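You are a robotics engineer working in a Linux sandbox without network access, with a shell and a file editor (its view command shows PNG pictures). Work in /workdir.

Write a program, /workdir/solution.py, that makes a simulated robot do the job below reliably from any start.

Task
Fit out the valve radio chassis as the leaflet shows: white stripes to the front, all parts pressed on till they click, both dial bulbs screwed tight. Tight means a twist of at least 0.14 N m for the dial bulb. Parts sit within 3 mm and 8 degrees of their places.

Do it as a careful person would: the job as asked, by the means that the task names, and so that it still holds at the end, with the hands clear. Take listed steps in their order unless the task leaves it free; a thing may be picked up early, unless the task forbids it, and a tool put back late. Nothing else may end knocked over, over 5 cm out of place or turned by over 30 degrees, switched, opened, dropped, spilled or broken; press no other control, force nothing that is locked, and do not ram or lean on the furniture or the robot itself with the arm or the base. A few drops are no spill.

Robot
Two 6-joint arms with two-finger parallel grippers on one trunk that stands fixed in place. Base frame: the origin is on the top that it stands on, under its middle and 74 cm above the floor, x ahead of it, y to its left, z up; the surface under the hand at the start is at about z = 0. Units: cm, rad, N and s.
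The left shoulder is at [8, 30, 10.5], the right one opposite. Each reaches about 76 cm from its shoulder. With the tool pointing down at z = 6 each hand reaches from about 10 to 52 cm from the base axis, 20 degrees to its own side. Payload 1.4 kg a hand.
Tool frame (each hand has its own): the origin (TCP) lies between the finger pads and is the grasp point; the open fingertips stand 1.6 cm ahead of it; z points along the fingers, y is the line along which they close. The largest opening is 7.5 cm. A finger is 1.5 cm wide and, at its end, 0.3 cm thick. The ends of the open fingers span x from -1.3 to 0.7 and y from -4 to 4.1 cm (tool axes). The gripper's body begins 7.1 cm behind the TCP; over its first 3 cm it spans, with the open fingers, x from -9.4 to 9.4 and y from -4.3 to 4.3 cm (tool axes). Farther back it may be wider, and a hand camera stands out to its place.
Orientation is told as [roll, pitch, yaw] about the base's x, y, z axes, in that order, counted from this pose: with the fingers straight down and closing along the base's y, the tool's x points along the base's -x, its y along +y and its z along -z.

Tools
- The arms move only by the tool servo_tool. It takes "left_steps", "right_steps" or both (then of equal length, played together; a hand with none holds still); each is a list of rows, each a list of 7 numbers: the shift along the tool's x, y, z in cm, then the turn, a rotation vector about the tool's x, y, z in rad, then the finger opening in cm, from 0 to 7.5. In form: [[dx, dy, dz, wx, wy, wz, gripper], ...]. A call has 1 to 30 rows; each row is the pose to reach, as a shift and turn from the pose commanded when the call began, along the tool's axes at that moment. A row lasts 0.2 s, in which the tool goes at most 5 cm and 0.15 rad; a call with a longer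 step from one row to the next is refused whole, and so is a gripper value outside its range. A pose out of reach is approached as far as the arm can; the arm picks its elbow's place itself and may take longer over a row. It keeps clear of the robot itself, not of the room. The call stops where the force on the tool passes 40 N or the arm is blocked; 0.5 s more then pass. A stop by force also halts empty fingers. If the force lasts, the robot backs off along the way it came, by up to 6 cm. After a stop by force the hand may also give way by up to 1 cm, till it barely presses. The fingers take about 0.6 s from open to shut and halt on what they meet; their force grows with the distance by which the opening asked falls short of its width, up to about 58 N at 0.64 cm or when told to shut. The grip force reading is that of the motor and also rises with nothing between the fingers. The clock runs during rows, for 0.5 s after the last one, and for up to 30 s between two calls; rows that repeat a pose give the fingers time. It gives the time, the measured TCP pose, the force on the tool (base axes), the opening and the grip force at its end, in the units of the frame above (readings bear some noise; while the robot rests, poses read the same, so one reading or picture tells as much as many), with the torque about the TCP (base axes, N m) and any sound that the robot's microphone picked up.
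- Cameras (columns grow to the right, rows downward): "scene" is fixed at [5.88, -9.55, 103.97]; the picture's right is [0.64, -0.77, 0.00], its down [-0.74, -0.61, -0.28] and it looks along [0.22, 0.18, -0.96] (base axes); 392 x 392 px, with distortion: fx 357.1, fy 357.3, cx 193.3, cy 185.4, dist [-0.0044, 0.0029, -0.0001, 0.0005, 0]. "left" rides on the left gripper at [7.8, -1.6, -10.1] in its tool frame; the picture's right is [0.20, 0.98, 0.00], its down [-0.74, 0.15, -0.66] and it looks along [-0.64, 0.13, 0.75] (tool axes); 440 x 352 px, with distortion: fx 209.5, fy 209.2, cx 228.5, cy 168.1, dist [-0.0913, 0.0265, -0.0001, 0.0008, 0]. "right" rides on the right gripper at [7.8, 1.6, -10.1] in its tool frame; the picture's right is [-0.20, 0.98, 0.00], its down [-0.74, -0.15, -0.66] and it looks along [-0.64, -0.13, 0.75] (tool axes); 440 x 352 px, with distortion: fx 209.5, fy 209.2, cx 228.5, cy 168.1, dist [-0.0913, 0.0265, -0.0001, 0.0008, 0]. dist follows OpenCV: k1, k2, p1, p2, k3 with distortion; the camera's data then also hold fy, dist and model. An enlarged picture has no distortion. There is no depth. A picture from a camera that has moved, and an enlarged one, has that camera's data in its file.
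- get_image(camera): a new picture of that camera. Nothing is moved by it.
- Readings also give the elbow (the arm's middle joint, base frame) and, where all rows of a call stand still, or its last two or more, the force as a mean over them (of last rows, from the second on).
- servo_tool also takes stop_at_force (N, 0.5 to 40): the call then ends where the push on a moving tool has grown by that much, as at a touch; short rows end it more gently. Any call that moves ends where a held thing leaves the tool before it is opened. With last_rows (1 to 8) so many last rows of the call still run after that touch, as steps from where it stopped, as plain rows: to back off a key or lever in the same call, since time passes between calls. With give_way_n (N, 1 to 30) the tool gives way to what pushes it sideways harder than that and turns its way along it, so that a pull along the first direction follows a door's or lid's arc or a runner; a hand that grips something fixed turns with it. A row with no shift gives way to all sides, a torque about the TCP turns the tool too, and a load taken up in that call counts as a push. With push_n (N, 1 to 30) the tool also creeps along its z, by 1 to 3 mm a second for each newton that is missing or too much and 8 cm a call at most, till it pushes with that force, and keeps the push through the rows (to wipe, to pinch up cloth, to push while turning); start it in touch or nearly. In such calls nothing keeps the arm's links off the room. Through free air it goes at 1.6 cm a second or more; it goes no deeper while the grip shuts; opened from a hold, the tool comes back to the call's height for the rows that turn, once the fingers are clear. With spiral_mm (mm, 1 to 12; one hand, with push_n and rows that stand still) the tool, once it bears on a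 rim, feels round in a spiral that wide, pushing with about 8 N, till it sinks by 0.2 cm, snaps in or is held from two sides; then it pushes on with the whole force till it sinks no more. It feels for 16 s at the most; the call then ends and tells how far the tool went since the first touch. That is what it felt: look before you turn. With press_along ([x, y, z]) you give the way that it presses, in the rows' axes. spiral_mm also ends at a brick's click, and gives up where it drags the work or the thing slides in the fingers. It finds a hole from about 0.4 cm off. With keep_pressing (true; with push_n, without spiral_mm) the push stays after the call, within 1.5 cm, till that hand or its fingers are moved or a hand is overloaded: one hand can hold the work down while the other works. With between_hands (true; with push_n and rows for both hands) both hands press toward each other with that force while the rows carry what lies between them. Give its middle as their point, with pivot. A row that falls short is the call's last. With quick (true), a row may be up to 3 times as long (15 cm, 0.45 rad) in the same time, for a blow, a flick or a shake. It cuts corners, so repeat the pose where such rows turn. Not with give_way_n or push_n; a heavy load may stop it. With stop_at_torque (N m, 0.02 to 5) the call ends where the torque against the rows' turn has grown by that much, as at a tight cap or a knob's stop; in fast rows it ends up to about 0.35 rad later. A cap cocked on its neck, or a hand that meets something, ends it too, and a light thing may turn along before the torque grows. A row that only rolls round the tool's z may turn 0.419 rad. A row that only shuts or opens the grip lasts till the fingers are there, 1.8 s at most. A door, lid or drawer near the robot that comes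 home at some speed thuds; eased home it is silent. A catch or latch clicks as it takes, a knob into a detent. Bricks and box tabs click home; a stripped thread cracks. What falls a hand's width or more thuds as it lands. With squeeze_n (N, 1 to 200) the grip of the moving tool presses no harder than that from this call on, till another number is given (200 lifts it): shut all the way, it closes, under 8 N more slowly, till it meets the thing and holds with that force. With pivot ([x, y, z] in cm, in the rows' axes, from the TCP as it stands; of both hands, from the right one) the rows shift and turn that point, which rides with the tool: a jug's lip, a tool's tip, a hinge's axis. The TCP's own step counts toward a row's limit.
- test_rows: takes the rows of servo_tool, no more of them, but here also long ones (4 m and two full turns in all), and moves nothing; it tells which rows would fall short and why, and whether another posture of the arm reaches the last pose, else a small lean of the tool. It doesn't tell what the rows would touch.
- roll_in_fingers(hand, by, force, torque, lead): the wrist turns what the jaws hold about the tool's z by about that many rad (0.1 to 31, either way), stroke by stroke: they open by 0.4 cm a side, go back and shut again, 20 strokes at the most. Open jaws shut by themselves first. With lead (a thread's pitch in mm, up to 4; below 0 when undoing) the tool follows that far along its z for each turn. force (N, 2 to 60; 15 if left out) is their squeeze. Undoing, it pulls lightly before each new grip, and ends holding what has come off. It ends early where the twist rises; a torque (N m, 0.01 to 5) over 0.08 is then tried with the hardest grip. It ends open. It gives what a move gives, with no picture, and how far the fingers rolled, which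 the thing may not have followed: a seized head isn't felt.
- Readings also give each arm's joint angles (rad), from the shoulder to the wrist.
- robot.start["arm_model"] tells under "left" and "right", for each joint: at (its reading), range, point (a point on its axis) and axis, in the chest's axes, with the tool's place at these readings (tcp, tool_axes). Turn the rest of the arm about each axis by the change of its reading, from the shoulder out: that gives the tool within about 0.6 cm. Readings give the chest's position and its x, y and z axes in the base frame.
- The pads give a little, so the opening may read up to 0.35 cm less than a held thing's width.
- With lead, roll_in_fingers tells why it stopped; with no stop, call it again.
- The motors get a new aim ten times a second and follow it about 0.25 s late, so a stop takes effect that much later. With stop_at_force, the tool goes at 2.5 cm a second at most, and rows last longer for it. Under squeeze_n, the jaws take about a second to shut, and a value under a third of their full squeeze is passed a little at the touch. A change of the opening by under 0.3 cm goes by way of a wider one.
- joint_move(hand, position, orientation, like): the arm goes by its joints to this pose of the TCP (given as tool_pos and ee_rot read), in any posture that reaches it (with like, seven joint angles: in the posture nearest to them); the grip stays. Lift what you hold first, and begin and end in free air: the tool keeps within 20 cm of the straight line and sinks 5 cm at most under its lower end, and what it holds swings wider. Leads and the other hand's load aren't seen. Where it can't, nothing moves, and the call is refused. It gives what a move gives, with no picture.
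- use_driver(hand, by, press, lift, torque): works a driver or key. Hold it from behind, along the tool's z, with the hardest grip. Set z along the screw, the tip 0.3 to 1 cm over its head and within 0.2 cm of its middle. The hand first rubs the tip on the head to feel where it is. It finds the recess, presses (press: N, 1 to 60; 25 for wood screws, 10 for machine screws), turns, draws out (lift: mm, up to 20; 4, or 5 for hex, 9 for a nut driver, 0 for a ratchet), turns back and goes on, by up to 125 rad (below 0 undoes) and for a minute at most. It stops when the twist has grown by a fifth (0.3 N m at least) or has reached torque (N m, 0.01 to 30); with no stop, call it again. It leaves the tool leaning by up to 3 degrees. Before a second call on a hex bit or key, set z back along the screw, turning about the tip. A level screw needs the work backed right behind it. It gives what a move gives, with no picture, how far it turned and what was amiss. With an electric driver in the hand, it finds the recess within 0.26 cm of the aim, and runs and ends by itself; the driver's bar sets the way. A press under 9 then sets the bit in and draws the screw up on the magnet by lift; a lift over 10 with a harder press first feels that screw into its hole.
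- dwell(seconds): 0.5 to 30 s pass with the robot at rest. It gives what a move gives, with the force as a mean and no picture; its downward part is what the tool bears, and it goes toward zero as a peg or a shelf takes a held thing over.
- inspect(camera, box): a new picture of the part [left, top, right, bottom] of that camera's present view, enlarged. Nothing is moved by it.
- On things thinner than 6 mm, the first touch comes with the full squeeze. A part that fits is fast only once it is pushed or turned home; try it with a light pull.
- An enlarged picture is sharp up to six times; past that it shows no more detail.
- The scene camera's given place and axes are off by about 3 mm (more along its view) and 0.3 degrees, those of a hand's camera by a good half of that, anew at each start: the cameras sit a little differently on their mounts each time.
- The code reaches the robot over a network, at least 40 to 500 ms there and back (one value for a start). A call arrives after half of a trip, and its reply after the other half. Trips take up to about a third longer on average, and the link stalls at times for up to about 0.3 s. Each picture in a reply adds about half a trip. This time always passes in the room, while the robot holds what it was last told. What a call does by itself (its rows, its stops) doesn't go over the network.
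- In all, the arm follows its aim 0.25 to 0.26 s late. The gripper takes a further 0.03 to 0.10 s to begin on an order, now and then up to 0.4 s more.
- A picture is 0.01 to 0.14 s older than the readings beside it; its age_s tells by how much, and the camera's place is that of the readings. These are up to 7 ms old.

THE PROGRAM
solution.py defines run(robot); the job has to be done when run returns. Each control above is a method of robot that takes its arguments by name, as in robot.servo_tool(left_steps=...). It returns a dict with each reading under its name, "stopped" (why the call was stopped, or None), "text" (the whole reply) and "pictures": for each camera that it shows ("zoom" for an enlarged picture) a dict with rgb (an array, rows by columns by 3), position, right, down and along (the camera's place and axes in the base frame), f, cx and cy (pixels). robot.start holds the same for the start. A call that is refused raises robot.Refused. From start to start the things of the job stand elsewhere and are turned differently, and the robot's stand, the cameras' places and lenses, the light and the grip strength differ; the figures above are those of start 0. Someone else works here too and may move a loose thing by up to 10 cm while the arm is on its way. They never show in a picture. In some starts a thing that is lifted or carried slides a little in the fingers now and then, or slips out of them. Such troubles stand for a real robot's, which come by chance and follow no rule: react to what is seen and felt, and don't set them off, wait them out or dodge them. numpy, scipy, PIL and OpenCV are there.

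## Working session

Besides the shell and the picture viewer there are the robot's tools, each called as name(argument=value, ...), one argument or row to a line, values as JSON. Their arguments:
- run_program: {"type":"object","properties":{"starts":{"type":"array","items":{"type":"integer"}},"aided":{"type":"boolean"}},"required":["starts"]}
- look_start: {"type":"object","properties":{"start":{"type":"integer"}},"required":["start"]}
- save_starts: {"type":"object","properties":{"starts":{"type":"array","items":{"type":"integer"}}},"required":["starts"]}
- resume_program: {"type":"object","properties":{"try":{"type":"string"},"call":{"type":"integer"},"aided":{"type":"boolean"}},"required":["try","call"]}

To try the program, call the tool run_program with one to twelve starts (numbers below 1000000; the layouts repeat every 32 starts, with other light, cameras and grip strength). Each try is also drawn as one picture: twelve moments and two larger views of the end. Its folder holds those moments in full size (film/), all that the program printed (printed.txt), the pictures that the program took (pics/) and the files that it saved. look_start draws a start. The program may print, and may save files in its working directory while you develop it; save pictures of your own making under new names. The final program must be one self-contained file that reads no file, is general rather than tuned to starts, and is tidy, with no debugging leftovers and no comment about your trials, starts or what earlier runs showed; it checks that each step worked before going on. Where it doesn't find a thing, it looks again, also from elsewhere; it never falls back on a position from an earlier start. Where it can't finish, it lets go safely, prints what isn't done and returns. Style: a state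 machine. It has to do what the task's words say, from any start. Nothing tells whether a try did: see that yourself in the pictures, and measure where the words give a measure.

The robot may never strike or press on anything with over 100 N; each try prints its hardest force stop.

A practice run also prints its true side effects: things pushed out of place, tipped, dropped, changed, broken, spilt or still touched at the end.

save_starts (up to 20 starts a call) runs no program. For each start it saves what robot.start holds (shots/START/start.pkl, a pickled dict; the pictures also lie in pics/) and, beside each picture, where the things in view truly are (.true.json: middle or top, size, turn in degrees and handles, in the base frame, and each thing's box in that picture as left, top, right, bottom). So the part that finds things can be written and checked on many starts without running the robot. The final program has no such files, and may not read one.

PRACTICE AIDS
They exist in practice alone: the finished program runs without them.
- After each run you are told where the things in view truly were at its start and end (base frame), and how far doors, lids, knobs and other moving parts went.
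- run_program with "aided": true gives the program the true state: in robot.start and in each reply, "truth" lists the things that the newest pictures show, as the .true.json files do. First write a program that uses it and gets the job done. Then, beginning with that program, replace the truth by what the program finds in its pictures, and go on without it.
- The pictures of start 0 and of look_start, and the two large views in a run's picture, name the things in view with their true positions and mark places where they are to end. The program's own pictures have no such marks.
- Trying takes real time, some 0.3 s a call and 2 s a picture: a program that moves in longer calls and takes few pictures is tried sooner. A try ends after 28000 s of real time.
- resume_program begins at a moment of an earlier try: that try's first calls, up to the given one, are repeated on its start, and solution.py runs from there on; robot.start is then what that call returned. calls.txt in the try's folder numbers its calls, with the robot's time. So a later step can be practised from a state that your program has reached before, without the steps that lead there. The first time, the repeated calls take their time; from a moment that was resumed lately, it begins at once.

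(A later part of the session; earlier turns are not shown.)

```bash
cd /workdir && cat src/f_bench.py exp/s1.py exp/t15.py
```

```text
# ---------------------------------------------------------------- what is known of the bench
TRUNK = [post_at(0, 0, 5.2, 0, 8), post_at(0, 0, 3.5, 0, 90)]
ARM_PLATES = [block_at(base - (4.0, 10.0, 0), base + (4.0, 10.0, 0.4)) for base in ARM_BASE.values()]
ROBOT_SOLIDS = Solids([hull_planes(np.vstack([r * circle(8) + (x, y, z) for z in (0, top)]))
                       for x, y, r, top in ((0, 0, 5.2, 8), (0, 0, 2.5, 90), (6, 30, 4.5, 14), (6, -30, 4.5, 14))])


class Thing:
    def __init__(self, kind, T):
        self.kind, self.T, self.seat, self.stripe_seen = kind, T, None, False

    def middle(self):
        return apply(self.T, self.kind.middle)

    def ends(self):
        return apply(self.T, [(0, 0, -self.kind.tail), (0, 0, self.kind.top)])


class Bench:
    def __init__(self):
        self.chassis, self.furniture, self.parts, self.surveyed = None, [], [], False

    def things(self, skip=None):
        return [thing for thing in self.furniture + self.parts if thing is not skip]

    def bulk(self, skip=None):
        bulk = TRUNK + ARM_PLATES + [piece for thing in self.things(skip) for piece in placed(thing.kind.bulk, thing.T)]
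        if not self.surveyed:
            bulk.append(block_at((-40, -120, -20), (90, 120, 13)))
        if self.chassis is None:
            return bulk + [block_at((50, -120, 0), (90, 120, 30))]
        if not self.furniture:
            bulk += [piece for kind in FURNITURE for piece in placed(kind.bulk, self.chassis @ kind.usual)]
        beyond = [block_at((42, -120, 0), (60, 120, 90)), block_at((-16, -110, 0), (20, -51, 6)), block_at((-25, 39, 0), (42, 90, 3.5))]
        return bulk + placed(CHASSIS_BULK + beyond, self.chassis)

    def solids(self, skip=None, chassis=True):
        solids = ROBOT_SOLIDS + CHASSIS.solids.at(self.chassis) if chassis else ROBOT_SOLIDS
        return Solids(solids.bodies + [body for thing in self.things(skip) for body in thing.kind.shape.solids.at(thing.T).bodies])

    def level(self, points, rim=0.0):
        """The height of the ground at these points, with the tops taken so much wider than they are."""
        heights = np.zeros(len(points))
        for T, (length, width, z) in [(self.chassis, (10.4, 16.4, DECK))] + [(f.T, f.kind.top) for f in self.furniture if f.kind.top]:
            heights[(np.abs(apply(inv(T), points)[:, :2]) < (length + rim, width + rim)).all(1)] = z
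        return heights

    def within(self, points):
        """Whether points lie on the part of the mat where the kit is laid out."""
        x, y = apply(inv(self.chassis), points)[:, :2].T
        return (points[:, 0] > -9) & (x < 41) & (y > -53) & (y < 39)

    def cells(self, step):
        """Points all over the open bench."""
        cells = apply(self.chassis, grid(-40, 40, -51, 38, step, 1.0))
        cells[:, 2] += self.level(cells)
        taken = Room(TRUNK + [post_at(*base[:2], 6.0, 0, 14) for base in ARM_BASE.values()]
                     + [piece for f in FURNITURE[:2] for piece in placed([block_at((0, -21, 0), (30, 21, 9))], self.chassis @ f.usual)])
        return cells[self.within(cells) & (taken.clearance(np.c_[cells, np.zeros(len(cells))]) > 0)]

    def free_for(self, part):
        others = Room(TRUNK + placed(CHASSIS_BULK, self.chassis) + [piece for other in self.things() for piece in placed(other.kind.bulk, other.T)])
        return others.clearance(np.r_[part.ends().mean(0), 0.0][None])[0] > 0.3

    def missing(self, kind):
        return KIT.count(kind) - sum(part.kind is kind for part in self.parts)


# ---------------------------------------------------------------- finding things in pictures
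def spot_share(shape, poses, view, blockers=None):
    matches, weights = view.spot_matches(shape.spots, poses, blockers)
    return (matches * weights).sum(1) / (weights.sum(1) + 1.0)


def seek_chassis(view):
    """The best match for the chassis anywhere before the robot."""
    places = grid(12, 44, -44, 60, 8)
    places = places[view.shows(places + DECK * EZ)]
    if not len(places):
        return Fit(np.eye(4))
    scale = view.focal[0] / np.linalg.norm(places - view.camera[:3, 3], axis=1).mean()
    guesses = [pose(rot_z(yaw), place) for place in places for yaw in (-0.15, -0.05, 0.05, 0.15)]
    fit = search_shape(CHASSIS, guesses, view, spread((9, 9, 0.3), (0.01, 0.01, 0.2)), np.clip(5 * scale, 15, 35), level=DECK, tries=6)
    fit.T = pose(rot_z(np.arctan2(fit.T[1, 0], fit.T[0, 0])), fit.T[:3, 3] * (1, 1, 0))
    return fit


def seek_furniture(kind, views, bench):
    """Where a piece of furniture stands: first by its colours, then by its edges."""
    T, rng, blockers = bench.chassis @ kind.usual, np.random.default_rng(0), bench.solids()
    seen = [view.spot_matches(kind.shape.spots, T[None], blockers)[1].sum() for view in views]
    views = [views[k] for k in np.argsort(seen)[::-1][:8]]
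    for size in (4.0, 2.0, 1.0, 0.5):
        steps = np.vstack([np.zeros(3), size * rng.normal(size=(250, 3))])
        poses = T @ pose(rot_z(0.02 * steps[:, 2]), steps * (1, 1, 0))
        matches, weights = np.concatenate([view.spot_matches(kind.shape.spots, poses, Solids()) for view in views], -1)
        T = poses[np.argmax((matches * weights).sum(1) / (weights.sum(1) + 10))]
    return fit_shape(kind.shape, T, views, spread((0.7, 0.7, 0.01), (0.001, 0.001, 0.02)), (8, 5, 3, 2), blockers, count=200).T


def hunches(kind, view, bench, blockers, levels):
    """Poses at which a picture has the colours of such a part: for each of a few places, the likeliest ways to lie."""
    pixels = 2.0 * np.argwhere(view.paint(kind.colour)[::2, ::2] > 0.45)[:, ::-1]
    if not len(pixels):
        return []
    poses, ways = [], []
    for level in levels:
        for way, rest in enumerate(kind.rests()):
            height = level + apply(rest[0], kind.middle)[2]
            points = np.unique(np.rint(view.on_level(pixels, height) / 0.5), axis=0) * 0.5 * (1, 1, 0) + height * EZ
            points = points[bench.within(points)]
            points = points[(bench.level(points, 0.5) == level) | (bench.level(points, -0.5) == level)]
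            points = points[::len(points) // 1500 + 1]
            points = points[view.shows(points, 4, blockers)]
            points = points[::len(points) // 300 + 1] * (1, 1, 0) + level * EZ
            poses.append(shifted(rest, points[:, None]).reshape(-1, 4, 4))
            ways.append(np.tile(100 * way + np.arange(len(rest)) // 6, len(points)))
    poses, ways = np.concatenate(poses), np.concatenate(ways)
    if not len(poses):
        return []
    middles = apply(poses, kind.middle)[:, 0]
    centres, depth = view.project(middles)
    size = (np.hypot(kind.radius, max(kind.middle[2], kind.top - kind.middle[2])) + 0.5) * view.focal[0] / depth
    halo = sample(view.paint(kind.colour), (centres[:, None] + size[:, None, None] * circle(12)[:, :2])[:32000]).mean(1)
    scores = spot_share(kind.shape, poses[:32000], view) - 0.7 * halo
    groups = []
    while len(groups) < KIT.count(kind) + 2 and scores.max() > 0.25:
        near = np.linalg.norm(centres[:32000] - centres[np.argmax(scores)], axis=1) < size[np.argmax(scores)] * 0.8
        order = np.flatnonzero(near)[np.argsort(-scores[near])]
        firsts = order[np.sort(np.unique(ways[order], return_index=True)[1])]
        groups.append(poses[firsts[:4]])
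        scores[near] = 0
    return groups


def resting(T, shift, tilt=0.02):
    """The covariance of a part that rests on something, known to so many centimetres."""
    turn = 0.3 * shift if abs(T[2, 2]) < 0.9 else 0.6 * shift
    return spread((shift, shift, 0.1 + 3 * tilt), (tilt, tilt, turn))


def appraise(kind, T, view, blockers, prior, reaches=(5, 3, 2)):
    """Fits a part to a picture. The score counts its edges and its colours; `count` is the share of it in sight."""
    fit = fit_shape(kind.shape, T, [view], prior, reaches, blockers, count=150)
    matches, weights = view.spot_matches(kind.shape.spots, fit.T[None], blockers)
    facing = view.facing(kind.shape.spots, fit.T[None])
    fit.score *= (matches * weights).sum() / (weights.sum() + 0.3)
    fit.count = weights.sum() / (facing[facing > 0.2].sum() + 1e-6)
    return fit


def confirm(kind, guesses, views, blockers):
    """The guess that the pictures which show it best bear out most, with its score."""
    middle = apply(guesses[0], kind.middle)
    views = [view for view in views if view.shows(middle[None], 12, blockers)[0]]
    views = sorted(views, key=lambda view: np.linalg.norm(view.camera[:3, 3] - middle) ** 2 / (view.camera[2, 3] - middle[2]))[:3]
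    best = Fit(guesses[0])
    for T in guesses:
        fits = []
        for view in views:
            fits.append(appraise(kind, T, view, blockers, resting(T, 0.5)))
            if fits[0].score < 0.4 * best.score or fits[0].score < 0.05 and fits[0].count > 0.7:
                break
        weights = np.array([fit.count ** 2 for fit in fits])
        scores = np.array([fit.score for fit in fits])
        score = weights @ scores / (weights.sum() + 0.3)
        if score > best.score:
            steps = [difference(fit.T, T) for fit in fits]
            best = Fit(nudged(T, np.average(steps, 0, weights * scores ** 2)), score=score)
    return best


def stripe_turn(kind, T, views, blockers):
    """Turns a part about its axis to where the pictures show its stripe, or else to where they hide it. Tells which."""
    angles = np.arange(-36, 36) * np.pi / 36
    poses = T @ pose(rot_z(angles))
    evidence = np.zeros(len(angles))
    for view in views:
        points = apply(poses, kind.stripe[:, :3])[:, 0]
        weights = view.spot_matches(kind.stripe, poses, blockers)[1][:, 0]
        if (weights > 0.3).sum() > 8:
            light = sample(view.rgb, view.project(points)[0][None])[0].min(1).astype(float)
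            ground = np.median(light[weights > 0.3])
            sharpness = view.focal[0] / np.linalg.norm(view.camera[:3, 3] - T[:3, 3]) / 10
            evidence += np.clip((light - ground) / (15 + 0.35 * ground) - 0.6, -0.6, 3) * weights * min(sharpness, 2)
    evidence = np.convolve(np.tile(evidence, 3), [0.25, 0.5, 0.25], "same")[len(angles):-len(angles)]
    best = np.argmax(evidence - 0.02 * np.abs(angles))
    return poses[best], evidence[best] > 0.25


def seek_parts(kinds, views, bench, levels=(0.0, BOARD_TOP), least=0.12):
    """Adds to the bench the missing parts of these kinds that the pictures show."""
    def take(found, least):
        for fit, kind in sorted(found, key=lambda pair: -pair[0].score):
            part = Thing(kind, fit.T)
            if fit.score > least and bench.missing(kind) > 0 and bench.free_for(part):
                if kind.stripe is not None:
                    part.T, part.stripe_seen = stripe_turn(kind, part.T, views, bench.solids())
                part.score = fit.score
                bench.parts.append(part)

    slots = {f.kind: f.T @ pose(p=SLOTS) for f in bench.furniture if f.kind.top}
    for kind in kinds:
        if kind in IN_SLOTS and bench.missing(kind):
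            blockers = bench.solids()
            take([(confirm(kind, [T], views, blockers), kind) for T in slots[IN_SLOTS[kind]]], least)
    for kind in kinds:
        found, blockers = [], bench.solids()
        for view in views if bench.missing(kind) else []:
            for guesses in hunches(kind, view, bench, blockers, levels):
                middle = apply(guesses[0], kind.middle)
                if all(np.linalg.norm(apply(fit.T, kind.middle) - middle) > (1.5 if fit.score > least else 0.5) for fit, _ in found):
                    found.append((confirm(kind, guesses, views, blockers), kind))
        DEBUG(kind, found)
        take(found, least)
import pickle,time
np.set_printoptions(precision=2,suppress=True,linewidth=190)
OUT=open('out.txt','w',buffering=1); LOG=[]
def say(*a): print(*a,file=OUT)
def grid(x0,x1,y0,y1,step,z=0.0):
    x,y=np.meshgrid(np.arange(x0,x1+1e-6,step),np.arange(y0,y1+1e-6,step)); return np.c_[x.ravel(),y.ravel(),np.full(x.size,z)]
PARK={'left':np.array([1.1,-0.5,1.5,1.0,0,0]),'right':np.array([-1.0,-0.5,1.5,1.0,0,0])}
LEAF=(pose(rot_y(0.52),(23.0,0,0))@pose(p=(4,0,15)),np.array([4,21.5,15.5]),False)
def log(name,v,**kw): LOG.append(dict(name=name,rgb=v.rgb,camera=v.camera,focal=v.focal,centre=v.centre,dist=v.dist,blockers=v.blockers.bodies,side=v.arm.side if v.arm else None,joints=v.joints,**kw))
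class S:
    def __init__(s,robot):
        s.robot=robot; s.arms={k:Arm(robot,k) for k in('left','right')}; s.C=None; s.been=[]
    def other(s,arm): return s.arms['left' if arm.side=='right' else 'right']
    def room(s,arm,other=True):
        b=[block_at((-40,-120,-20),(90,120,13)),post_at(0,0,5,0,90)]
        b+=[block_at((50,-120,0),(90,120,30))] if s.C is None else placed([LEAF,(shifted(LEAF[0],-61*EY),)+LEAF[1:],block_at((38,-120,0),(60,120,90))],s.C)
        return Room(b+(s.other(arm).bulk() if other else []))
    def go(s,arm,q):
        r=route(arm,s.room(arm),q,7.5)
        if r is None: say('no route',arm.side,q); return False
        why=arm.follow(r[0],r[1],7.5); say('go',arm.side,arm.reply['clock'],q,why or ''); return True
    def park(s,arm):
        if abs(arm.joints-PARK[arm.side]).max()>.2: s.go(arm,PARK[arm.side])
    def lookout(s,arms,points,needs,near):
        best=None
        for arm in arms:
            q=arm.lookouts; Q=arm.sight(q,points,near); w=Q@needs
            for a,p in s.been:
                if a is arm: w=w*(1-0.8*np.exp(-(((q-p)*JOINT_COSTS)**2).sum(1)/0.5))
            k=np.argsort(-w)[:150]; k=k[arm.clearance(s.room(arm,False),q[k],7.5).min(1)>1.6][:8]
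            for i in k:
                seen=Q[i].copy()
                if s.C is not None: seen*=~(CHASSIS.solids.at(s.C)).hide((arm.hand(q[i])@CAMERA_MOUNT[arm.side])[:3,3],points+.3*EZ)
                v=w[i]*(seen@needs)/(Q[i]@needs+1e-9)*(1 if abs(s.other(arm).joints-PARK[s.other(arm).side]).max()<.2 else .5)
                if best is None or v>best[0]: best=(v,arm,q[i],seen)
        v,arm,q,seen=best; s.been.append((arm,q)); s.park(s.other(arm)); s.go(arm,q)
        return arm,arm.look(),seen,v
    def calib(s,arm,v,reach=40):
        f=search_shape(CHASSIS,[s.C],v,arm.uncertainty(s.C[:3,3]),reach,Solids(),s.C)
        say(' chassis %.2f n%d surprise %.1f'%(f.score,f.count,f.surprise),difference(f.T,s.C)*[1,1,1,57,57,57])
        if f.score>0.3 and f.count>100: arm.learn(f,s.C); arm.aimed(v)
        return f
def run(robot):
    s=S(robot); L,R=s.arms['left'],s.arms['right']
    try:
        for arm in(L,R):
            s.park(arm); arm.renew_aim()
        v=View(robot.get_image(camera='scene')['pictures']['scene']); log('scene',v)
        t=time.process_time()
        f=search_shape(CHASSIS,[pose(rot_z(a),p) for p in grid(20,36,-4,52,8) for a in(-.05,.05)],v,spread([9,9,.3],[.01,.01,.2]),np.clip(5*v.focal[0]/np.linalg.norm(v.camera[:3,3]-(28,20,0)),15,35),level=DECK,tries=6)
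        C=pose(rot_z(np.arctan2(f.T[1,0],f.T[0,0])),f.T[:3,3]*(1,1,0)); tr=[t for t in robot.start['truth'] if 'chassis' in t['name']][0]
        say('scene %.2f n%d'%(f.score,f.count),C[:2,3],tr['centre'],'cpu %.1f'%(time.process_time()-t))
        if np.linalg.norm(C[:2,3]-tr['centre'][:2])>3: say('SCENE FAILED'); C=pose(rot_z(np.radians(tr['yaw']+90)),(*tr['centre'][:2],0))
        s.C=C; marks=apply(C,grid(-8,8,-14,14,4,SOCKET_TOP))
        for arm in(L,R):
            for near in (30,20,15):
                _,v,seen,w=s.lookout([arm],marks,np.ones(len(marks)),near); f=s.calib(arm,v,60 if near==30 else 40); log('cal',v,score=f.score,C=s.C)
            say('errors',arm.errors/ERROR_SIZES)
        cells=apply(C,grid(-34,38,-50,38,3,1.5)); loc=apply(inv(C),cells)
        keep=(cells[:,0]>-3)&~((abs(loc[:,0])<10.5)&(abs(loc[:,1])<16.5))&~((loc[:,0]>23)&((abs(loc[:,1])<21)|(loc[:,1]<-42)))
        for b in list(ARM_BASE.values())+[np.zeros(3)]: keep&=np.linalg.norm(cells-b,axis=1)>6.5
        cells=cells[keep]; needs=np.ones(len(cells))
        for n in range(12):
            t=time.process_time(); arm,v,seen,w=s.lookout([L,R],cells,needs,32); f=s.calib(arm,v,20); log('survey',v,score=f.score,C=s.C); needs*=1-.85*seen
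            say('  worth %.0f left %.0f of %d, over .5: %d cpu %.1f'%(w,needs.sum(),len(needs),(needs>.5).sum(),time.process_time()-t))
        for arm in(L,R): LOG.append(dict(name='arm',side=arm.side,errors=arm.errors,doubt=arm.doubt))
    finally:
        pickle.dump(LOG,open('log.pkl','wb'))
exec(open('/workdir/dev.py').read())
for f in 'c_models d_arm e_paths f_bench'.split(): exec(compile(open(f'src/{f}.py').read(),f,'exec'))
exec(open('exp/t13.py').read().split("if __name__")[0].split('\n',4)[4])
def DEBUG(kind,found):
    if found: print('    ',kind.name,len(found),' '.join('%.2f'%s for s in sorted([f.score for f,_ in found])[::-1][:5]))
def survey(run):
    V=load_views(run)[1:]; b=Bench(); b.chassis=V[-1].info['C']; t=time.time()
    P=b.cells(2); P=P[P[:,2]<1.5]*(1,1,0)
    for side in('left','right'):
        m=np.vstack([sample(v.rgb,v.project(P)[0][None])[0][v.shows(P,4,b.solids())] for v in V if v.info['side']==side]); m=m[likeness(MAT)[shades(m)]>.3]
        for v in V:
            if v.info['side']==side: v.gain=(MAT/np.median(m,0)).astype(np.float32)
    for k in FURNITURE: b.furniture.append(Thing(k,seek_furniture(k,V,b)))
    print(run,'furniture %.1fs'%(time.time()-t),' '.join('%.1f,%.1f,%.0f'%(*D[:2,3],np.degrees(np.arctan2(D[1,0],D[0,0]))) for D in [inv(f.kind.usual)@inv(b.chassis)@f.T for f in b.furniture])); t=time.time()
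    seek_parts([RED_VALVE,GOLD_VALVE,BLACK_VALVE,CAN,CLEAR_VALVE,BULB,CAPACITOR,PURPLE_COIL,YELLOW_COIL,GREEN_COIL,ORANGE_BLOCK,CREAM_BLOCK,BLACK_KNOB,BROWN_KNOB],V,b)
    print('  parts %.1fs'%(time.time()-t),len(b.parts),'missing',[k.name for k in set(KIT) if b.missing(k)])
    return V,b
def check(n,b):
    tr=truth(n); ch=[t for t in tr if 'chassis' in t['name']][0]; M=b.chassis@inv(pose(rot_z(np.radians(ch['yaw']+90)),(*ch['centre'][:2],0))); out=[]
    for p in b.parts:
        c=apply(inv(M),p.ends().mean(0)); t=min(tr,key=lambda t:np.linalg.norm(t['centre']-c)); d=np.linalg.norm(t['centre']-c)
        s='%s %.2f'%(p.kind.name[:8],p.score)
        if d<2.5 and t['name'][-3:]==p.kind.name[-3:]:
            s+=' e%.1f'%d
            if (t['tilt']>45)!=(abs(p.T[2,2])<.7): s+=' WAY'
            if p.kind.stripe is not None and t['tilt']<10: s+=' y%.0f%s'%(np.degrees(wrap(np.arctan2(p.T[1,0],p.T[0,0])-np.radians(t['yaw']+90)-np.arctan2(M[1,0],M[0,0]))),'' if p.stripe_seen else '?')
        else: s+=' at %.0f,%.0f,%.1f'%tuple(c)
        out.append(s)
    print('  '+'; '.join(out))
if __name__=='__main__':
  for n in map(int,sys.argv[1:]):
    V,b=survey(f'runs/012_start{n}'); check(n,b)
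    mont([overlay(v,[(t.kind.shape,t.T) for t in b.things()],1.5,count=250) for v in V[6:]],f'tmp/det{n}.png',4,0.75)
```

```bash
cd /workdir && cat dev.py mont.py && cat exp/h5.py && cat exp/e6.py && cat exp/fake.py && head -30 exp/t13.py
```

```text
import json,pickle,glob,os,sys,time
exec(open('/workdir/src/a_geom.py').read())
np.set_printoptions(precision=3,suppress=True,linewidth=190)
from mont import mont
def loadpic(path):
    d=json.load(open(path[:-4]+'.json')); d['rgb']=cv2.imread(path)[:,:,::-1].copy(); return d
def campose(p):
    R=np.array([p['right'],p['down'],p['along']]).T; u,_,v=np.linalg.svd(R); return pose(u@v,p['position'])
def proj(p,X,C=None):
    C=campose(p) if C is None else C
    Y=apply(inv(C),X); x=Y[...,:2]/Y[...,2:]
    if 'dist' in p:
        k1,k2,p1,p2,k3=p['dist']; r2=(x*x).sum(-1,keepdims=True); a,b=x[...,:1],x[...,1:]
        x=x*(1+k1*r2+k2*r2*r2)+np.concatenate([2*p1*a*b+p2*(r2+2*a*a),p1*(r2+2*b*b)+2*p2*a*b],-1)
    return x*[p['f'],p.get('fy',p['f'])]+[p['cx'],p['cy']]
def backproj(p,uv,z,C=None):
    C=campose(p) if C is None else C
    uv=np.array(uv,float).reshape(-1,2)
    K=np.array([[p['f'],0,p['cx']],[0,p.get('fy',p['f']),p['cy']],[0,0,1]])
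    x=cv2.undistortPoints(uv[:,None],K,np.array(p.get('dist',[0]*5),float))[:,0]
    d=np.c_[x,np.ones(len(x))]@C[:3,:3].T
    return C[:3,3]+d*((z-C[2,3])/d[:,2])[:,None]
exec(open('/workdir/src/b_vision.py').read())
def overlay(view,items,scale=2,blockers=Solids(),count=900):
    im=cv2.resize(view.rgb[:,:,::-1],None,fx=scale,fy=scale,interpolation=cv2.INTER_CUBIC)
    for shape,T in items:
        i,a,t,w=shape.outline(view,T,blockers,count)
        if not len(i): continue
        l,tg=shape.points(i,a); px,n=view.normals(apply(T,l),tg@T[:3,:3].T)
        o,c=view.nearest_edges(px,n,t,2)
        for p,oo,cc in zip(px,o,c):
            good=cc>0.15 and abs(oo)<1
            cv2.circle(im,tuple(np.rint(((p+.5)*scale-.5)*16).astype(int)),10,(0,255,0) if good else (0,0,255),-1,cv2.LINE_AA,4)
    return im
def log_pics(run):
    start,log=pickle.load(open(run+'/log.pkl','rb')); last=start; out=[]
    for k,(name,kw,r,cmd) in enumerate(log):
        if 'clock' in r: last=r
        for c,p in r['pictures'].items(): out.append(dict(k=k,cam=kw.get('camera'),zoom=c=='zoom',pic=p,read=last,reply=r))
    return out
def bundle(build,P,free,groups,reaches=(6,4,3,3,2,2),blockers=Solids(),count=700,psig=0.5,lens=False):
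    """groups: list of dict(T=,views=[..],prior=cov,mean=); refines shape parameters and poses together."""
    P=dict(P); P0=dict(P); L=np.zeros(5 if lens else 0)
    def setlens(v,L):
        if not lens: return
        if not hasattr(v,'base'): v.base=(v.focal.copy(),v.centre.copy(),v.dist.copy())
        z=not v.base[2].any()
        v.focal=v.base[0]*(1+L[0]*1e-2*(not z)); v.centre=v.base[1]+(L[1:3] if z else L[3:5])
    for reach in reaches:
        S=build(P); D=[build({**P,k:P[k]+1e-3}) for k in free]
        n=len(free)+len(L); H=np.eye(n)/psig**2; g=np.r_[[(P0[k]-P[k]) for k in free],-L]/psig**2; keep=[]; sc=[]
        for G in groups:
            T=G['T']; St=np.linalg.inv(G['prior']); A=St.copy(); b=-St@difference(T,G['mean']); B=np.zeros((6,n)); C=np.zeros((n,n)); c=np.zeros(n); s=0;tot=1e-9
            for v in G['views']:
                setlens(v,L)
                i,a,t,w=S.outline(v,T,blockers,count)
                if len(i)<10: continue
                l,tg=S.points(i,a); X=apply(T,l); px,nr=v.normals(X,tg@T[:3,:3].T); o,cl=v.nearest_edges(px,nr,t,reach)
                sl=((v.project(X+0.001*np.eye(3)[:,None])[0]-px)*nr).sum(2).T*1000
                Jp=np.hstack([sl,np.cross(X-T[:3,3],sl)])
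                Jm=[(((d.points(i,a)[0]-l)@T[:3,:3].T)*sl).sum(1)*1000 for d in D]
                for k in range(len(L)):
                    setlens(v,L+1e-3*np.eye(5)[k]); Jm.append(((v.project(X)[0]-px)*nr).sum(1)*1000)
                setlens(v,L); Jm=np.array(Jm).T
                wd=max(0.4*reach,0.6); W=cl/(1+(o/wd)**2)**2/(6*wd*wd)
                A+=Jp.T@(Jp*W[:,None]); b+=Jp.T@(W*o); B+=Jp.T@(Jm*W[:,None]); C+=Jm.T@(Jm*W[:,None]); c+=Jm.T@(W*o)
                s+=(cl*np.exp(-.5*(o/.9)**2)).sum(); tot+=len(o)
            Ai=np.linalg.inv(A); H+=C-B.T@Ai@B; g+=c-B.T@Ai@b; keep.append((Ai,B,b)); sc.append(s/tot); G['score']=s/tot; G['info']=A-St
        x=np.linalg.solve(H,g)
        for k,d in zip(free,x): P[k]+=d
        L=L+x[len(free):]
        for G,(Ai,B,b) in zip(groups,keep): G['T']=nudged(G['T'],Ai@(b-B@x))
    sd=np.sqrt(np.diag(np.linalg.inv(H)))
    print('score %.3f'%np.mean(sc),' '.join(f'{k}={P[k]:.3f}({s*100:.1f})' for k,s in zip(free,sd)),L)
    return P
def load_views(run):
    out=[]
    for d in pickle.load(open(run+'/log.pkl','rb')):
        if 'rgb' not in d: continue
        v=View(dict(rgb=d['rgb'],f=d['focal'][0],fy=d['focal'][1],cx=d['centre'][0]+.5,cy=d['centre'][1]+.5,dist=d['dist']),d['camera'],Solids(d['blockers']))
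        v.name=d['name']; v.info=d; v.joints=d.get('joints'); out.append(v)
    return out
def ortho(v,T,x0,x1,y0,y1,z,s=20):
    "picture of the plane z of frame T; up is +x, left is +y"
    X,Y=np.meshgrid(np.arange(x1,x0,-1/s),np.arange(y1,y0,-1/s),indexing='ij'); px,d=v.project(apply(T,np.stack([X,Y,z+0*X],-1).reshape(-1,3)))
    px[d<1]=-9; px=px.reshape(X.shape+(2,)).astype(np.float32)
    im=cv2.remap(v.rgb[:,:,::-1],px[...,0],px[...,1],cv2.INTER_CUBIC)
    for x in range(int(np.ceil(x0/5))*5,int(x1),5): r=min(int((x1-x)*s),len(im)-1); im[r,::4]=(0,255,255); cv2.putText(im,str(x),(0,r),0,.45,(0,255,255),1)
    for y in range(int(np.ceil(y0/5))*5,int(y1),5): c=min(int((y1-y)*s),im.shape[1]-1); im[::4,c]=(0,255,255); cv2.putText(im,str(y),(c,12),0,.45,(0,255,255),1)
    return im
import sys,cv2,numpy as np
def mont(files,out,cols=4,scale=1.0,label=True):
    ims=[cv2.imread(f) if isinstance(f,str) else f for f in files]
    ims=[cv2.resize(i,None,fx=scale,fy=scale,interpolation=cv2.INTER_CUBIC) if scale!=1 else i.copy() for i in ims]
    h=max(i.shape[0] for i in ims); w=max(i.shape[1] for i in ims)
    rows=(len(ims)+cols-1)//cols
    M=np.zeros((rows*h,min(cols,len(ims))*w,3),np.uint8)
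    for k,i in enumerate(ims):
        if label and isinstance(files[k],str): cv2.putText(i,files[k].split('/')[-1][:-4],(3,14),0,0.45,(0,255,255),1)
        M[k//cols*h:k//cols*h+i.shape[0],k%cols*w:k%cols*w+i.shape[1]]=i
    cv2.imwrite(out,M)
if __name__=='__main__':
    mont(sys.argv[3:],'tmp/m.png',int(sys.argv[1]),float(sys.argv[2]))
import pickle,time
np.set_printoptions(precision=2,suppress=True,linewidth=190)
OUT=open('out.txt','w',buffering=1); LOG=[]
def say(*a): print(*a,file=OUT)
def tool_rot(yaw=0.,tilt=0.): return rot_z(yaw)@rot_y(-tilt)@TOOL_DOWN
def draw(name,view,items,bl=Solids()):
    im=cv2.resize(view.rgb[:,:,::-1],None,fx=1.5,fy=1.5,interpolation=cv2.INTER_CUBIC)
    for shape,T in items:
        i,a,t,w=shape.outline(view,T,bl if shape is CHASSIS else Solids(),300)
        if not len(i): continue
        l,tg=shape.points(i,a); px,n=view.normals(apply(T,l),tg@T[:3,:3].T); o,c=view.nearest_edges(px,n,t,2)
        for p,oo,cc in zip(px,o,c): cv2.circle(im,tuple(np.rint(((p+.5)*1.5-.5)*16).astype(int)),12,(0,255,0) if cc>0.15 and abs(oo)<1 else (0,0,255),-1,cv2.LINE_AA,4)
    cv2.imwrite(f'v{len(LOG):02d}_{name}.png',im); LOG.append((name,view.rgb,view.camera,view.focal,view.centre,view.dist,view.blockers.bodies,[T for _,T in items]))
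K={'red valve':dict(shape=valve_shape((170,42,35),STRAIGHT_GLASS),r=1.7,top=9,tail=1.5,h=6.8,seat=(0.4,8.4,5.92)),
   'black valve':dict(shape=valve_shape((50,46,46),BLACK_GLASS),r=2.1,top=9.4,tail=1.5,h=7.5,seat=(7.2,-5.6,5.92)),
   'clear glass valve':dict(shape=valve_shape(None,CLEAR_GLASS),r=2.05,top=9.9,tail=1.5,h=6.8,seat=(7.2,13.5,5.92)),
   'purple coil':dict(shape=coil_shape((110,60,140)),r=1.55,top=4.6,tail=1.5,h=3.2,seat=(0.4,-8.4,5.92)),
   'green coil':dict(shape=coil_shape((50,120,60)),r=1.55,top=4.6,tail=1.5,h=3.2,seat=(0.4,14,5.92)),
   'screening can':dict(shape=can_shape(),r=2.2,top=7.2,tail=0,h=6.3,seat=(0.4,-8.4,4.22),enter=0.9),
   'brown fluted knob':dict(shape=knob_shape((60,35,25),1.28),r=1.3,top=1.9,tail=0,h=1.9,seat=(-7.3,-4.9,5.1),enter=0.7),
   'black fluted knob':dict(shape=knob_shape((30,30,30),1.88),r=1.9,top=1.9,tail=0,h=1.9,seat=(-7.3,0,5.1),enter=0.7),
   'dial bulb':dict(shape=bulb_shape(),r=.75,top=2.3,tail=.9,h=2.1,seat=(-7.3,-9.6,6.0))}
class X:
    def __init__(s,robot):
        s.robot=robot; s.arms={k:Arm(robot,k) for k in('left','right')}; s.things=[]
        for t in robot.start['truth']:
            c=np.array(t['centre']); R=rot_z(np.radians(t['yaw']+90))
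            if 'chassis' in t['name']: s.C=pose(R,(c[0],c[1],0))
            elif t['name'] in K and t['tilt']<10: s.things.append([t['name'],pose(R,(c[0],c[1],c[2]-t['size'][2]/2+K[t['name']]['tail']))])
            else: s.things.append(['other',pose(R,c),t['foot_top_z'][1],max(t['size'][:2] if t['tilt']<10 else t['size'])/2])
    def room(s,arm,skip=None):
        b=placed(CHASSIS_BULK+[(pose(rot_y(0.52),(23.3,0,0))@pose(p=(4,0,15)),np.array([4,21.5,15.5]),False),block_at((-17,19,0),(17,32,2)),block_at((-15,-33,0),(17,-18,2))],s.C)+[post_at(0,0,5,0,80)]
        for t in s.things:
            if t is skip: continue
            x,y,z=t[1][:3,3]; b.append(post_at(x,y,t[3],0,t[2]) if t[0]=='other' else post_at(x,y,K[t[0]]['r'],0,z+K[t[0]]['top']))
        return Room(b+s.arms['left' if arm.side=='right' else 'right'].bulk())
    def go(s,arm,T,load=NO_LOAD,skip=None,opening=None,q=None):
        if q is None: q,m=arm.solve(T); assert m>0,('reach',q,m)
        t=time.process_time(); r=route(arm,s.room(arm,skip),q,arm.width if opening is None else opening,load); assert r is not None,'no route'
        why=arm.follow(r[0],r[1],opening); say('go',arm.side,'cpu %.2f'%(time.process_time()-t),arm.reply['clock'],why or '')
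    def blockers(s,skip=None):
        B=Solids()
        for t in s.things:
            if t[0]!='other' and t is not skip: B=B+K[t[0]]['shape'].solids.at(t[1])
        return B
    def calib(s,arm,v,bl,wide=False):
        prior=arm.uncertainty(s.C[:3,3])
        f=search_shape(CHASSIS,[s.C],v,prior,30,bl,s.C)
        say(' chassis %.2f n%d surprise %.1f'%(f.score,f.count,f.surprise),difference(f.T,s.C)*[1,1,1,57,57,57])
        if f.score>0.25: arm.learn(f,s.C); arm.aimed(v)
    def prepare(s,arm):
        s.go(arm,None,q=np.array([arm.joints[0],-0.2,1.6,0.9,0,0])); arm.renew_aim()
        b=ARM_BASE[arm.side]; 
        for tgt,tilt,z,roll in (((0,0),.8,24,0),((3,4 if arm.side=='left' else -8),.4,16,0.8),((3,-2 if arm.side=='left' else -12),.4,16,-.8)):
            p=apply(s.C,[*tgt,0]); a=np.arctan2(*(p-b)[1::-1]); T=pose(rot_z(a)@rot_y(-tilt)@rot_z(roll)@TOOL_DOWN,p+z*EZ)
            s.go(arm,T); v=arm.look(); s.calib(arm,v,s.blockers(),True); draw('cal',v,[(CHASSIS,s.C)])
        say('errors',arm.errors/ERROR_SIZES)
    def park(s,arm): s.go(arm,None,q=np.array([1.2 if arm.side=='left' else -1.0,-0.4,1.7,0.9,0,0]))
    def tell(s,arm,tag,G,seat):
        P=inv(seat)@arm.hand()@G; extra=[l for l in arm.reply['text'].split('\n') if not l.startswith(('left','right','chest','clock'))]
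        say(f'  {tag} t{arm.reply["clock"]} at',P[:3,3],np.degrees(rotvec(P[:3,:3])).round(1),'F',arm.force.round(0),'w',arm.width,extra or '')
    def pick(s,arm,name,index=0,keyed=True,rise=0):
        th=[t for t in s.things if t[0]==name][index]; k=K[name]; seat=s.C@pose(p=k['seat']); room=s.room(arm,th)
        az=np.arange(36)*np.pi/18; best=None
        for al in np.arange(0,0.8,.1):
            G=pose(tool_rot(az,al),(0,0,k['h'])); 
            def cost(P,lift):
                q,m=arm.solve(P@G); m=np.minimum(m,arm.solve(shifted(P@G,lift*EZ))[1]); c=arm.clearance(room,q,2*k['r']+2).min(-1)
                return np.where((m>.04)&(c>0.05),al+.1*abs(q[:,5])+.3*abs(q[:,4]),99)
            a,b=cost(th[1],3),cost(seat,k.get('enter',k['tail'])+1.5+rise)
            tot=a[:,None]+b+(np.where(np.eye(36)>0,0,99) if keyed else 0); i,j=np.unravel_index(tot.argmin(),tot.shape)
            if best is None or tot[i,j]<best[0]: best=(tot[i,j],G[i],az[i]-az[j],al)
        assert best[0]<50,'no grasp'
        _,G,turn,al=best; seat=seat@pose(rot_z(-turn)); say('PICK',name,'tilt',al)
        T=th[1]@G; op=min(2*k['r']+2.2,7.5); pre=shifted(T,(k['top']-k['h']+2.4)*EZ)
        L=ladder(arm,arm.solve(T)[0],np.zeros(3)); n=int((k['top']-k['h']+2.4-1)/1.5)+2
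        s.go(arm,None,q=L[n],opening=op)
        mid=apply(th[1],[[0,0,0],[0,0,k['top']]]); v=arm.look(mid,k['r']+1.5)
        f=search_shape(k['shape'],[th[1]],v,spread([.5,.5,.15],[.01,.01,.1]),40,s.blockers(th),th[1]); say(' part %.2f'%f.score,difference(f.T,th[1])*[1,1,1,57,57,57]); draw('pre',v,[(k['shape'],f.T)])
        T=f.T@G; L=ladder(arm,arm.solve(T)[0],np.zeros(3))
        arm.follow(L[n::-1],0.3); arm.settle(T,within=.12); H=inv(arm.hand())@f.T
        arm.play([arm.aim]*3,0.0); s.tell(arm,'shut',H,f.T); say('   grip force',arm.reply[arm.side+'_gripper_force'])
        H=inv(arm.hand())@f.T; H[1,3]=0
        arm.follow([arm.solve(shifted(arm.hand(),d*EZ))[0] for d in (1,2,2.7)],0.15); s.tell(arm,'lifted',H,f.T)
        return th,k,H,seat
    def load(s,k,H): return moved_balls(H,np.array([(0,0,z,k['r']) for z in np.linspace(-k['tail']+k['r'],k['top']-k['r'],4)]))
    def sight(s,arm,th,k,H,seat,loose=1.):
        P=arm.hand()@H; v=arm.look(np.vstack([apply(P,[[0,0,0],[0,0,min(k['top'],4)]]),seat[:3,3]]),3.8)
        s.calib(arm,v,s.blockers(th)+k['shape'].solids.at(P)); P=arm.hand()@H
        f=fit_shape(k['shape'],P,[v],spread(.15*loose,.03*loose),(10,6,4,3,2),s.blockers(th)); H2=inv(arm.hand())@f.T
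        say(' held %.2f'%f.score,difference(H2,H)*[1,1,1,57,57,57],'axis y',(H2[1,3]+H2[1,2]*k['h']).round(2)); draw('held',v,[(CHASSIS,s.C),(k['shape'],f.T)],s.blockers(th)+k['shape'].solids.at(f.T))
        return H2
    def down(s,arm,H,P0,depth,force,rows=6):
        q0=arm.solve(P0@inv(H))[0]; lead0=arm.aim-arm.joints; aims=[]
        q1=arm.solve(shifted(P0,-depth*EZ)@inv(H))[0]; lead=np.where(abs(q1-q0)>0.004,FRICTION*np.sign(q1-q0),lead0)
        for u in np.arange(1,rows+1)/rows: aims.append(arm.push_aim(q0+u*(q1-q0),P0[:3,3],-EZ*force*u*u)+lead0+(lead-lead0)*min(1,2*u))
        return arm.play(aims+[aims[-1]]*2)
    def place(s,arm,th,k,H,seat,offsets,rise=0,top=34):
        e=k.get('enter',k['tail'])
        s.go(arm,shifted(seat,(e+1.2+rise)*EZ)@inv(H),s.load(k,H),th); H=s.sight(arm,th,k,H,seat)
        if rise:
            arm.settle(shifted(seat,(e+.3+rise)*EZ)@inv(H),seat[:3,3]+(e+rise)*EZ); arm.follow([arm.solve(shifted(seat,(e+.3+u)*EZ)@inv(H))[0] for u in np.linspace(rise,0,6)],.12)
        for n,off in enumerate(offsets):
            P0=seat@pose(rot_z(off[2]),(off[0],off[1],e+.25))
            if n: arm.follow([arm.solve(shifted(P0,.4*EZ)@inv(H))[0]],.15)
            arm.follow([arm.solve(P0@inv(H))[0]],.15); arm.settle(P0@inv(H),P0[:3,3]-e*EZ,.05)
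            if n==0: H=s.sight(arm,th,k,H,seat,.4); arm.settle(P0@inv(H),P0[:3,3]-e*EZ,.05)
            s.tell(arm,f'hover {off}',H,seat); s.down(arm,H,P0,.9,1.5); s.tell(arm,'   down',H,seat)
        P=arm.hand()@H; z=P[2,3]-seat[2,3]
        for F in range(4,top+1,5):
            z=max((arm.hand()@H)[2,3]-seat[2,3]-.4,-.2); q=arm.solve(shifted(seat,z*EZ)@inv(H))[0]
            why=arm.follow([arm.push_aim(q,seat[:3,3],-F*EZ)],.2,rest=2); s.tell(arm,f'press {F}',H,seat)
            if why or 'click' in arm.reply['text'].lower(): break
        arm.follow([arm.solve(seat@inv(H))[0]],.2,rest=2); s.tell(arm,'eased',H,seat)
        H=s.sight(arm,th,k,H,seat); s.tell(arm,'seen',H,seat); th[1]=arm.hand()@H
        return H
    def leave(s,arm,th,k,seat):
        arm.follow([arm.joints],.2); arm.play([arm.aim]*3,2*k['r']+1.6); s.tell(arm,'open',inv(arm.hand())@th[1],seat)
        L=ladder(arm,arm.joints,np.zeros(3)); arm.follow(L[:5],.3)
        if not arm.aim_known: arm.renew_aim()
        v=arm.look(np.vstack([seat[:3,3],apply(seat,[0,0,k['top']])]),4.5); s.calib(arm,v,s.blockers())
        f=fit_shape(k['shape'],th[1],[v],spread(.3,.05),(10,6,4,3,2),s.blockers(th)); say(' left at %.2f'%f.score,difference(f.T,seat)*[1,1,1,57,57,57]); draw('left',v,[(k['shape'],f.T)])
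def run(robot):
    x=X(robot); L,R=x.arms['left'],x.arms['right']
    def bulb():
        b=[t for t in R.reply.get('truth',[]) if 'bulb' in t['name'] and t['centre'][2]>5]
        return [(t['centre'][2],t['yaw'],t['tilt'],{k:v for k,v in t.items() if k not in('name','size','foot_top_z','centre','yaw','tilt','box')}) for t in b]
    def note(tag):
        extra=[l for l in R.reply['text'].split('\n') if not l.startswith(('left','right','chest','clock','truth'))]
        say(f'  {tag} t{R.reply["clock"]} roll {R.joints[5]:.2f} lead',((R.aim-R.joints)*1000).round(0),'F',R.force.round(0),'Mz',R.reply['right_torque'][2],'w',R.width,R.reply['right_gripper_force'],'z %.2f'%R.hand()[2,3],bulb(),str(extra)[:80] if extra else '')
    try:
        x.park(L); x.prepare(R)
        th,k,H,seat=x.pick(R,'dial bulb',keyed=False); H=x.place(R,th,k,H,seat,[(0,0,0)],top=0+4)
        T0=R.hand(); T0=pose(rot_z(np.arctan2(T0[1,1],T0[0,1])-np.pi/2)@TOOL_DOWN,[*(seat[:2,3]+(T0[:3,3]-(T0@H)[:3,3])[:2]),T0[2,3]])
        c=seat[:3,3]; z=0
        def at(a,z=0): return R.solve(pose(rot_z(-a),c)@shifted(T0,-c+z*EZ))[0]
        a0=0; lo=-1.5-R.joints[5]; hi=1.5-R.joints[5]
        def sweep(a,b,push,**kw):
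            qs=np.array([at(u,z) for u in np.linspace(a,b,12)]); d=np.gradient(qs,axis=0)
            return R.follow([R.push_aim(q,c,-push*EZ)+FRICTION*np.clip(e/.004,-1,1)*.8 for q,e in zip(qs[1:],d[1:])],.9,**kw)
        plan=[8]*5+[12,16,20,25,30,40,58] if x.C[1,3]<13 else [20]*5+[30,40,58]
        for sq in plan:
            R.play([R.aim]*2,0.0,squeeze_n=sq); note(f'shut {sq}')
            for u in range(3):
                sweep(a0+(hi-a0)*u/3,a0+(hi-a0)*(u+1)/3,2,rest=2); note('   turn')
            R.play([R.aim]*2,2.4); z=R.hand()[2,3]-T0[2,3]; sweep(hi,lo,0); a0=lo; R.settle(R.hand(at(lo,z)),within=.08)
            v=R.look(c+EZ,4); x.calib(R,v,x.blockers()); draw('bulb',v,[(CHASSIS,x.C)]); R.play([R.aim]); note('back')
    finally:
        pickle.dump(LOG,open('log.pkl','wb'))
"""A kinematic stand-in, to catch plain errors before a try."""
import pickle,json,sys,os
src=open('/workdir/solution.py').read(); os.makedirs('/workdir/tmp/fake',exist_ok=True); os.chdir('/workdir/tmp/fake'); exec(src)
class Fake:
    class Refused(Exception): pass
    def __init__(s,n):
        s.start=pickle.load(open(f'/workdir/shots/{n}/start.pkl','rb')); s.start['truth']=json.load(open(f'/workdir/shots/{n}/pics/000_scene.true.json'))['things']
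        s.T={k:pose_from_reading(k,s.start) for k in('left','right')}; s.w={'left':7.5,'right':7.5}; s.t=0
    def reply(s):
        r=dict(clock=round(s.t,1),stopped=None,text='',pictures={})
        for k,T in s.T.items():
            q=inverse(k,T)[0]; g=-1 if k=='left' else 1
            r.update({k+'_tool_pos':T[:3,3],k+'_ee_rot':Rotation.from_matrix(T[:3,:3]@TOOL_DOWN).as_euler('xyz'),k+'_force':[0,0,0],k+'_torque':[0,0,0],k+'_gripper_width':s.w[k],k+'_gripper_force':0,k+'_joint angles':[g*q[0],q[1],0,q[2],q[3],g*q[4]+np.pi/2,g*q[5]]})
        return r
    def servo_tool(s,left_steps=None,right_steps=None,**kw):
        for k,rows in(('left',left_steps),('right',right_steps)):
            if rows:
                assert len(rows)<=30; T0=s.T[k]
                for r in rows:
                    T=T0@pose(rot(r[3:6]),r[:3]); d,a=apart(T,s.T[k]); assert d<5 and a<.15,(d,a); s.T[k]=T; s.t+=.2
                s.w[k]=r[6] or 3.
        s.t+=.7; return s.reply()
    def joint_move(s,hand,position,orientation): s.T[hand]=pose(Rotation.from_euler('xyz',orientation).as_matrix()@TOOL_DOWN,position); return s.reply()
    def roll_in_fingers(s,**kw): return s.reply()
    def pic(s,c): p=dict(s.start['pictures'][c]); p['rgb']=p['rgb']*0; return p
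    def get_image(s,camera): return dict(pictures={camera:s.pic(camera)})
    def inspect(s,camera,box): return dict(pictures={'zoom':s.pic(camera)})
run(Fake(int(sys.argv[1])))
exec(open('/workdir/dev.py').read()); exec(open('src/c_models.py').read())
np.set_printoptions(precision=0,suppress=True)
def grid(x0,x1,y0,y1,step,z=0.0):
    x,y=np.meshgrid(np.arange(x0,x1+1e-6,step),np.arange(y0,y1+1e-6,step)); return np.c_[x.ravel(),y.ravel(),np.full(x.size,z)]
def truth(n):
    out=[]
    for f in glob.glob(f'shots/{n}/pics/*.true.json'):
        for t in json.load(open(f))['things']:
            if not any(np.allclose(t['centre'],u['centre']) for u in out): out.append(t)
    return out
if __name__=='__main__':
  cols={}
  for n in (0,1,2,6,7,12):
    V=load_views(f'runs/012_start{n}'); C=V[-1].info['C']; tr=truth(n); ch=[t for t in tr if 'chassis' in t['name']][0]
    M=C@inv(pose(rot_z(np.radians(ch['yaw']+90)),(*ch['centre'][:2],0)))
    P=apply(C,np.vstack([grid(-22,-11,-30,16,1),grid(11,22,-17,17,1)]))
    for side in('left','right'):
        m=[]
        for v in V:
            if v.info['side']==side:
                k=v.shows(P,4,CHASSIS.solids.at(C))
                if k.sum()>60: m.append(np.median(sample(v.rgb,v.project(P[k])[0][None])[0],0))
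        m=np.array(m); g=np.array([120,140,112])/np.median(m,0); print(n,side,np.median(m,0),'G by view',m[:,1])
        for v in V:
            if v.info['side']!=side: continue
            for t in tr:
                p=apply(M,[t['centre']])+(0,0,1.2 if 'valve' in t['name'] or 'coil' in t['name'] and t['tilt']<10 else .5)
                if v.shows(p,4,CHASSIS.solids.at(C))[0] and np.linalg.norm(p-v.camera[:3,3])<38 and (v.camera[2,3]-p[0,2])/np.linalg.norm(p-v.camera[:3,3])>.7: cols.setdefault(t['name'],[]).append(sample(v.rgb,v.project(p)[0][None])[0,0]*g)
            p=apply(C,[(2,-26,2)])
            if v.shows(p)[0]: cols.setdefault('wood',[]).append(sample(v.rgb,v.project(p)[0][None])[0,0]*g)
```

View /workdir/start0/pics/000_scene.png

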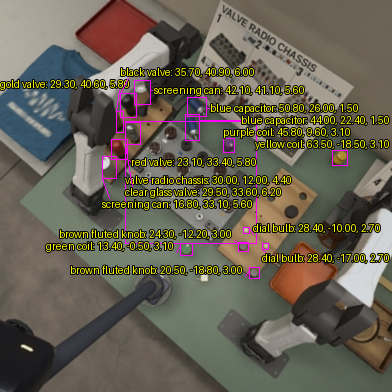

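```bash
cd /workdir && ls runs/012_start0/pics | head -8; head -5 runs/012_start0/calls.txt | cut -c1-200; du -sh runs; df -h /workdir | tail -1; cat runs/012_start2/out.txt | head -40 | cut -c1-170; grep -c "no route" runs/012_*/out.txt
```

```text
000_left.json
000_left.png
000_right.json
000_right.png
000_scene.json
000_scene.png
007_scene.json
007_scene.png
1 4.8 s servo_tool
2 5.7 s joint_move
3 10.3 s servo_tool
4 11.2 s joint_move
5 11.4 s get_image
309M	runs
/dev/vda        252G  1.9G   80G   3% /
go left 5.1 [ 1.1 -0.5  1.5  1.   0.   0. ] 
go right 10.6 [-1.  -0.5  1.5  1.   0.   0. ] 
scene 0.60 n494 [29.48 42.08] [30.0, 42.0, 4.4] cpu 0.8
go left 16.6 [ 1.23 -0.68  2.32  0.95  0.67 -1.4 ] 
 chassis 0.72 n452 surprise 1.0 [ 0.26  1.38  0.41  1.16 -0.13  1.85]
go left 22.7 [ 0.16 -0.23  1.72  1.44 -0.21  0.16] 
 chassis 0.67 n452 surprise 1.3 [ 0.32 -0.4  -0.34 -0.08 -0.43  0.38]
go left 27.7 [ 0.55  0.05  1.55  1.25 -0.04 -1.69] 
 chassis 0.62 n431 surprise 1.4 [-0.09 -0.05  0.04  0.06 -0.01  0.2 ]
errors [-0.16 -0.07  0.03  0.75  0.17  0.97  0.   -0.07  0.39  0.35  0.01  0.    0.22  0.02  0.27 -0.56 -0.68 -0.22  0.28 -0.06 -0.35  0.46  0.45  0.12 -0.   -0.32  0.07 
go left 31.8 [ 1.1 -0.5  1.5  1.   0.   0. ] 
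go right 38.2 [ 1.25  0.83  0.59  1.05 -0.05 -1.45] 
 chassis 0.62 n456 surprise 1.7 [ 1.17 -1.18  0.12 -0.86  0.62  0.31]
go right 45.0 [ 1.02  0.74  0.46  1.04 -0.05  1.78] 
 chassis 0.73 n456 surprise 1.3 [ 0.05  0.24 -0.02  0.03  0.15 -0.23]
go right 47.9 [ 0.97  0.28  1.54  0.66 -0.59  1.36] 
 chassis 0.53 n435 surprise 0.6 [-0.03 -0.03 -0.14 -0.19  0.12  0.07]
errors [ 0.15 -0.11 -0.19 -0.67  0.09  0.26  0.    0.49 -0.2   0.06  0.08  0.02 -1.53 -0.03 -0.33 -0.37 -0.82  0.2  -0.41 -0.12  0.    0.04  0.37  0.06 -0.02 -0.02 -0.01 
go right 53.8 [ 0.89  0.08  1.37  1.48 -0.16 -1.08] 
 chassis 0.26 n236 surprise 1.2 [ 0.15 -0.12 -0.34 -0.28  0.04 -0.03]
  worth 75 left 456 of 530, over .5: 462 cpu 0.5
go right 60.7 [ 0.15  0.69  0.59  1.47 -0.82  1.79] 
 chassis 0.47 n275 surprise 0.9 [-0.11 -0.2  -0.38 -0.28  0.14  0.06]
  worth 45 left 413 of 530, over .5: 413 cpu 0.5
go right 65.9 [-1.  -0.5  1.5  1.   0.   0. ] 
go left 69.7 [ 1.2  -0.03  1.69  1.34 -0.19  1.41] 
 chassis 0.23 n152 surprise 1.1 [-0.25 -0.04 -0.14  0.01  0.19 -0.02]
  worth 38 left 343 of 530, over .5: 326 cpu 0.6
go left 76.9 [ 1.19  0.86  0.61  1.47  0.6  -1.74] 
 chassis 0.75 n350 surprise 1.4 [ 0.16 -0.07  0.15  0.17 -0.02  0.  ]
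  worth 69 left 283 of 530, over .5: 253 cpu 0.6
go left 82.3 [-0.4  -1.09  2.24  1.25  0.37 -1.71] 
 chassis 0.28 n80 surprise 0.4 [-0.08  0.07 -0.04  0.04  0.08 -0.  ]
  worth 46 left 243 of 530, over .5: 206 cpu 0.5
go left 89.2 [-0.55  0.26  1.25  1.29 -0.17  1.58] 
 chassis 0.29 n72 surprise 0.9 [ 0.16 -0.07 -0.04 -0.08 -0.13 -0.01]
  worth 35 left 211 of 530, over .5: 169 cpu 0.6
go left 93.1 [-0.03 -0.88  2.33  1.44 -0.84  1.7 ] 
 chassis 0.66 n213 surprise 1.6 [-0.13  0.15 -0.05  0.11  0.21  0.14]
  worth 33 left 181 of 530, over .5: 143 cpu 0.5
runs/012_start0/out.txt:1
runs/012_start1/out.txt:0
runs/012_start12/out.txt:0
runs/012_start2/out.txt:0
runs/012_start6/out.txt:1
runs/012_start7/out.txt:0
```

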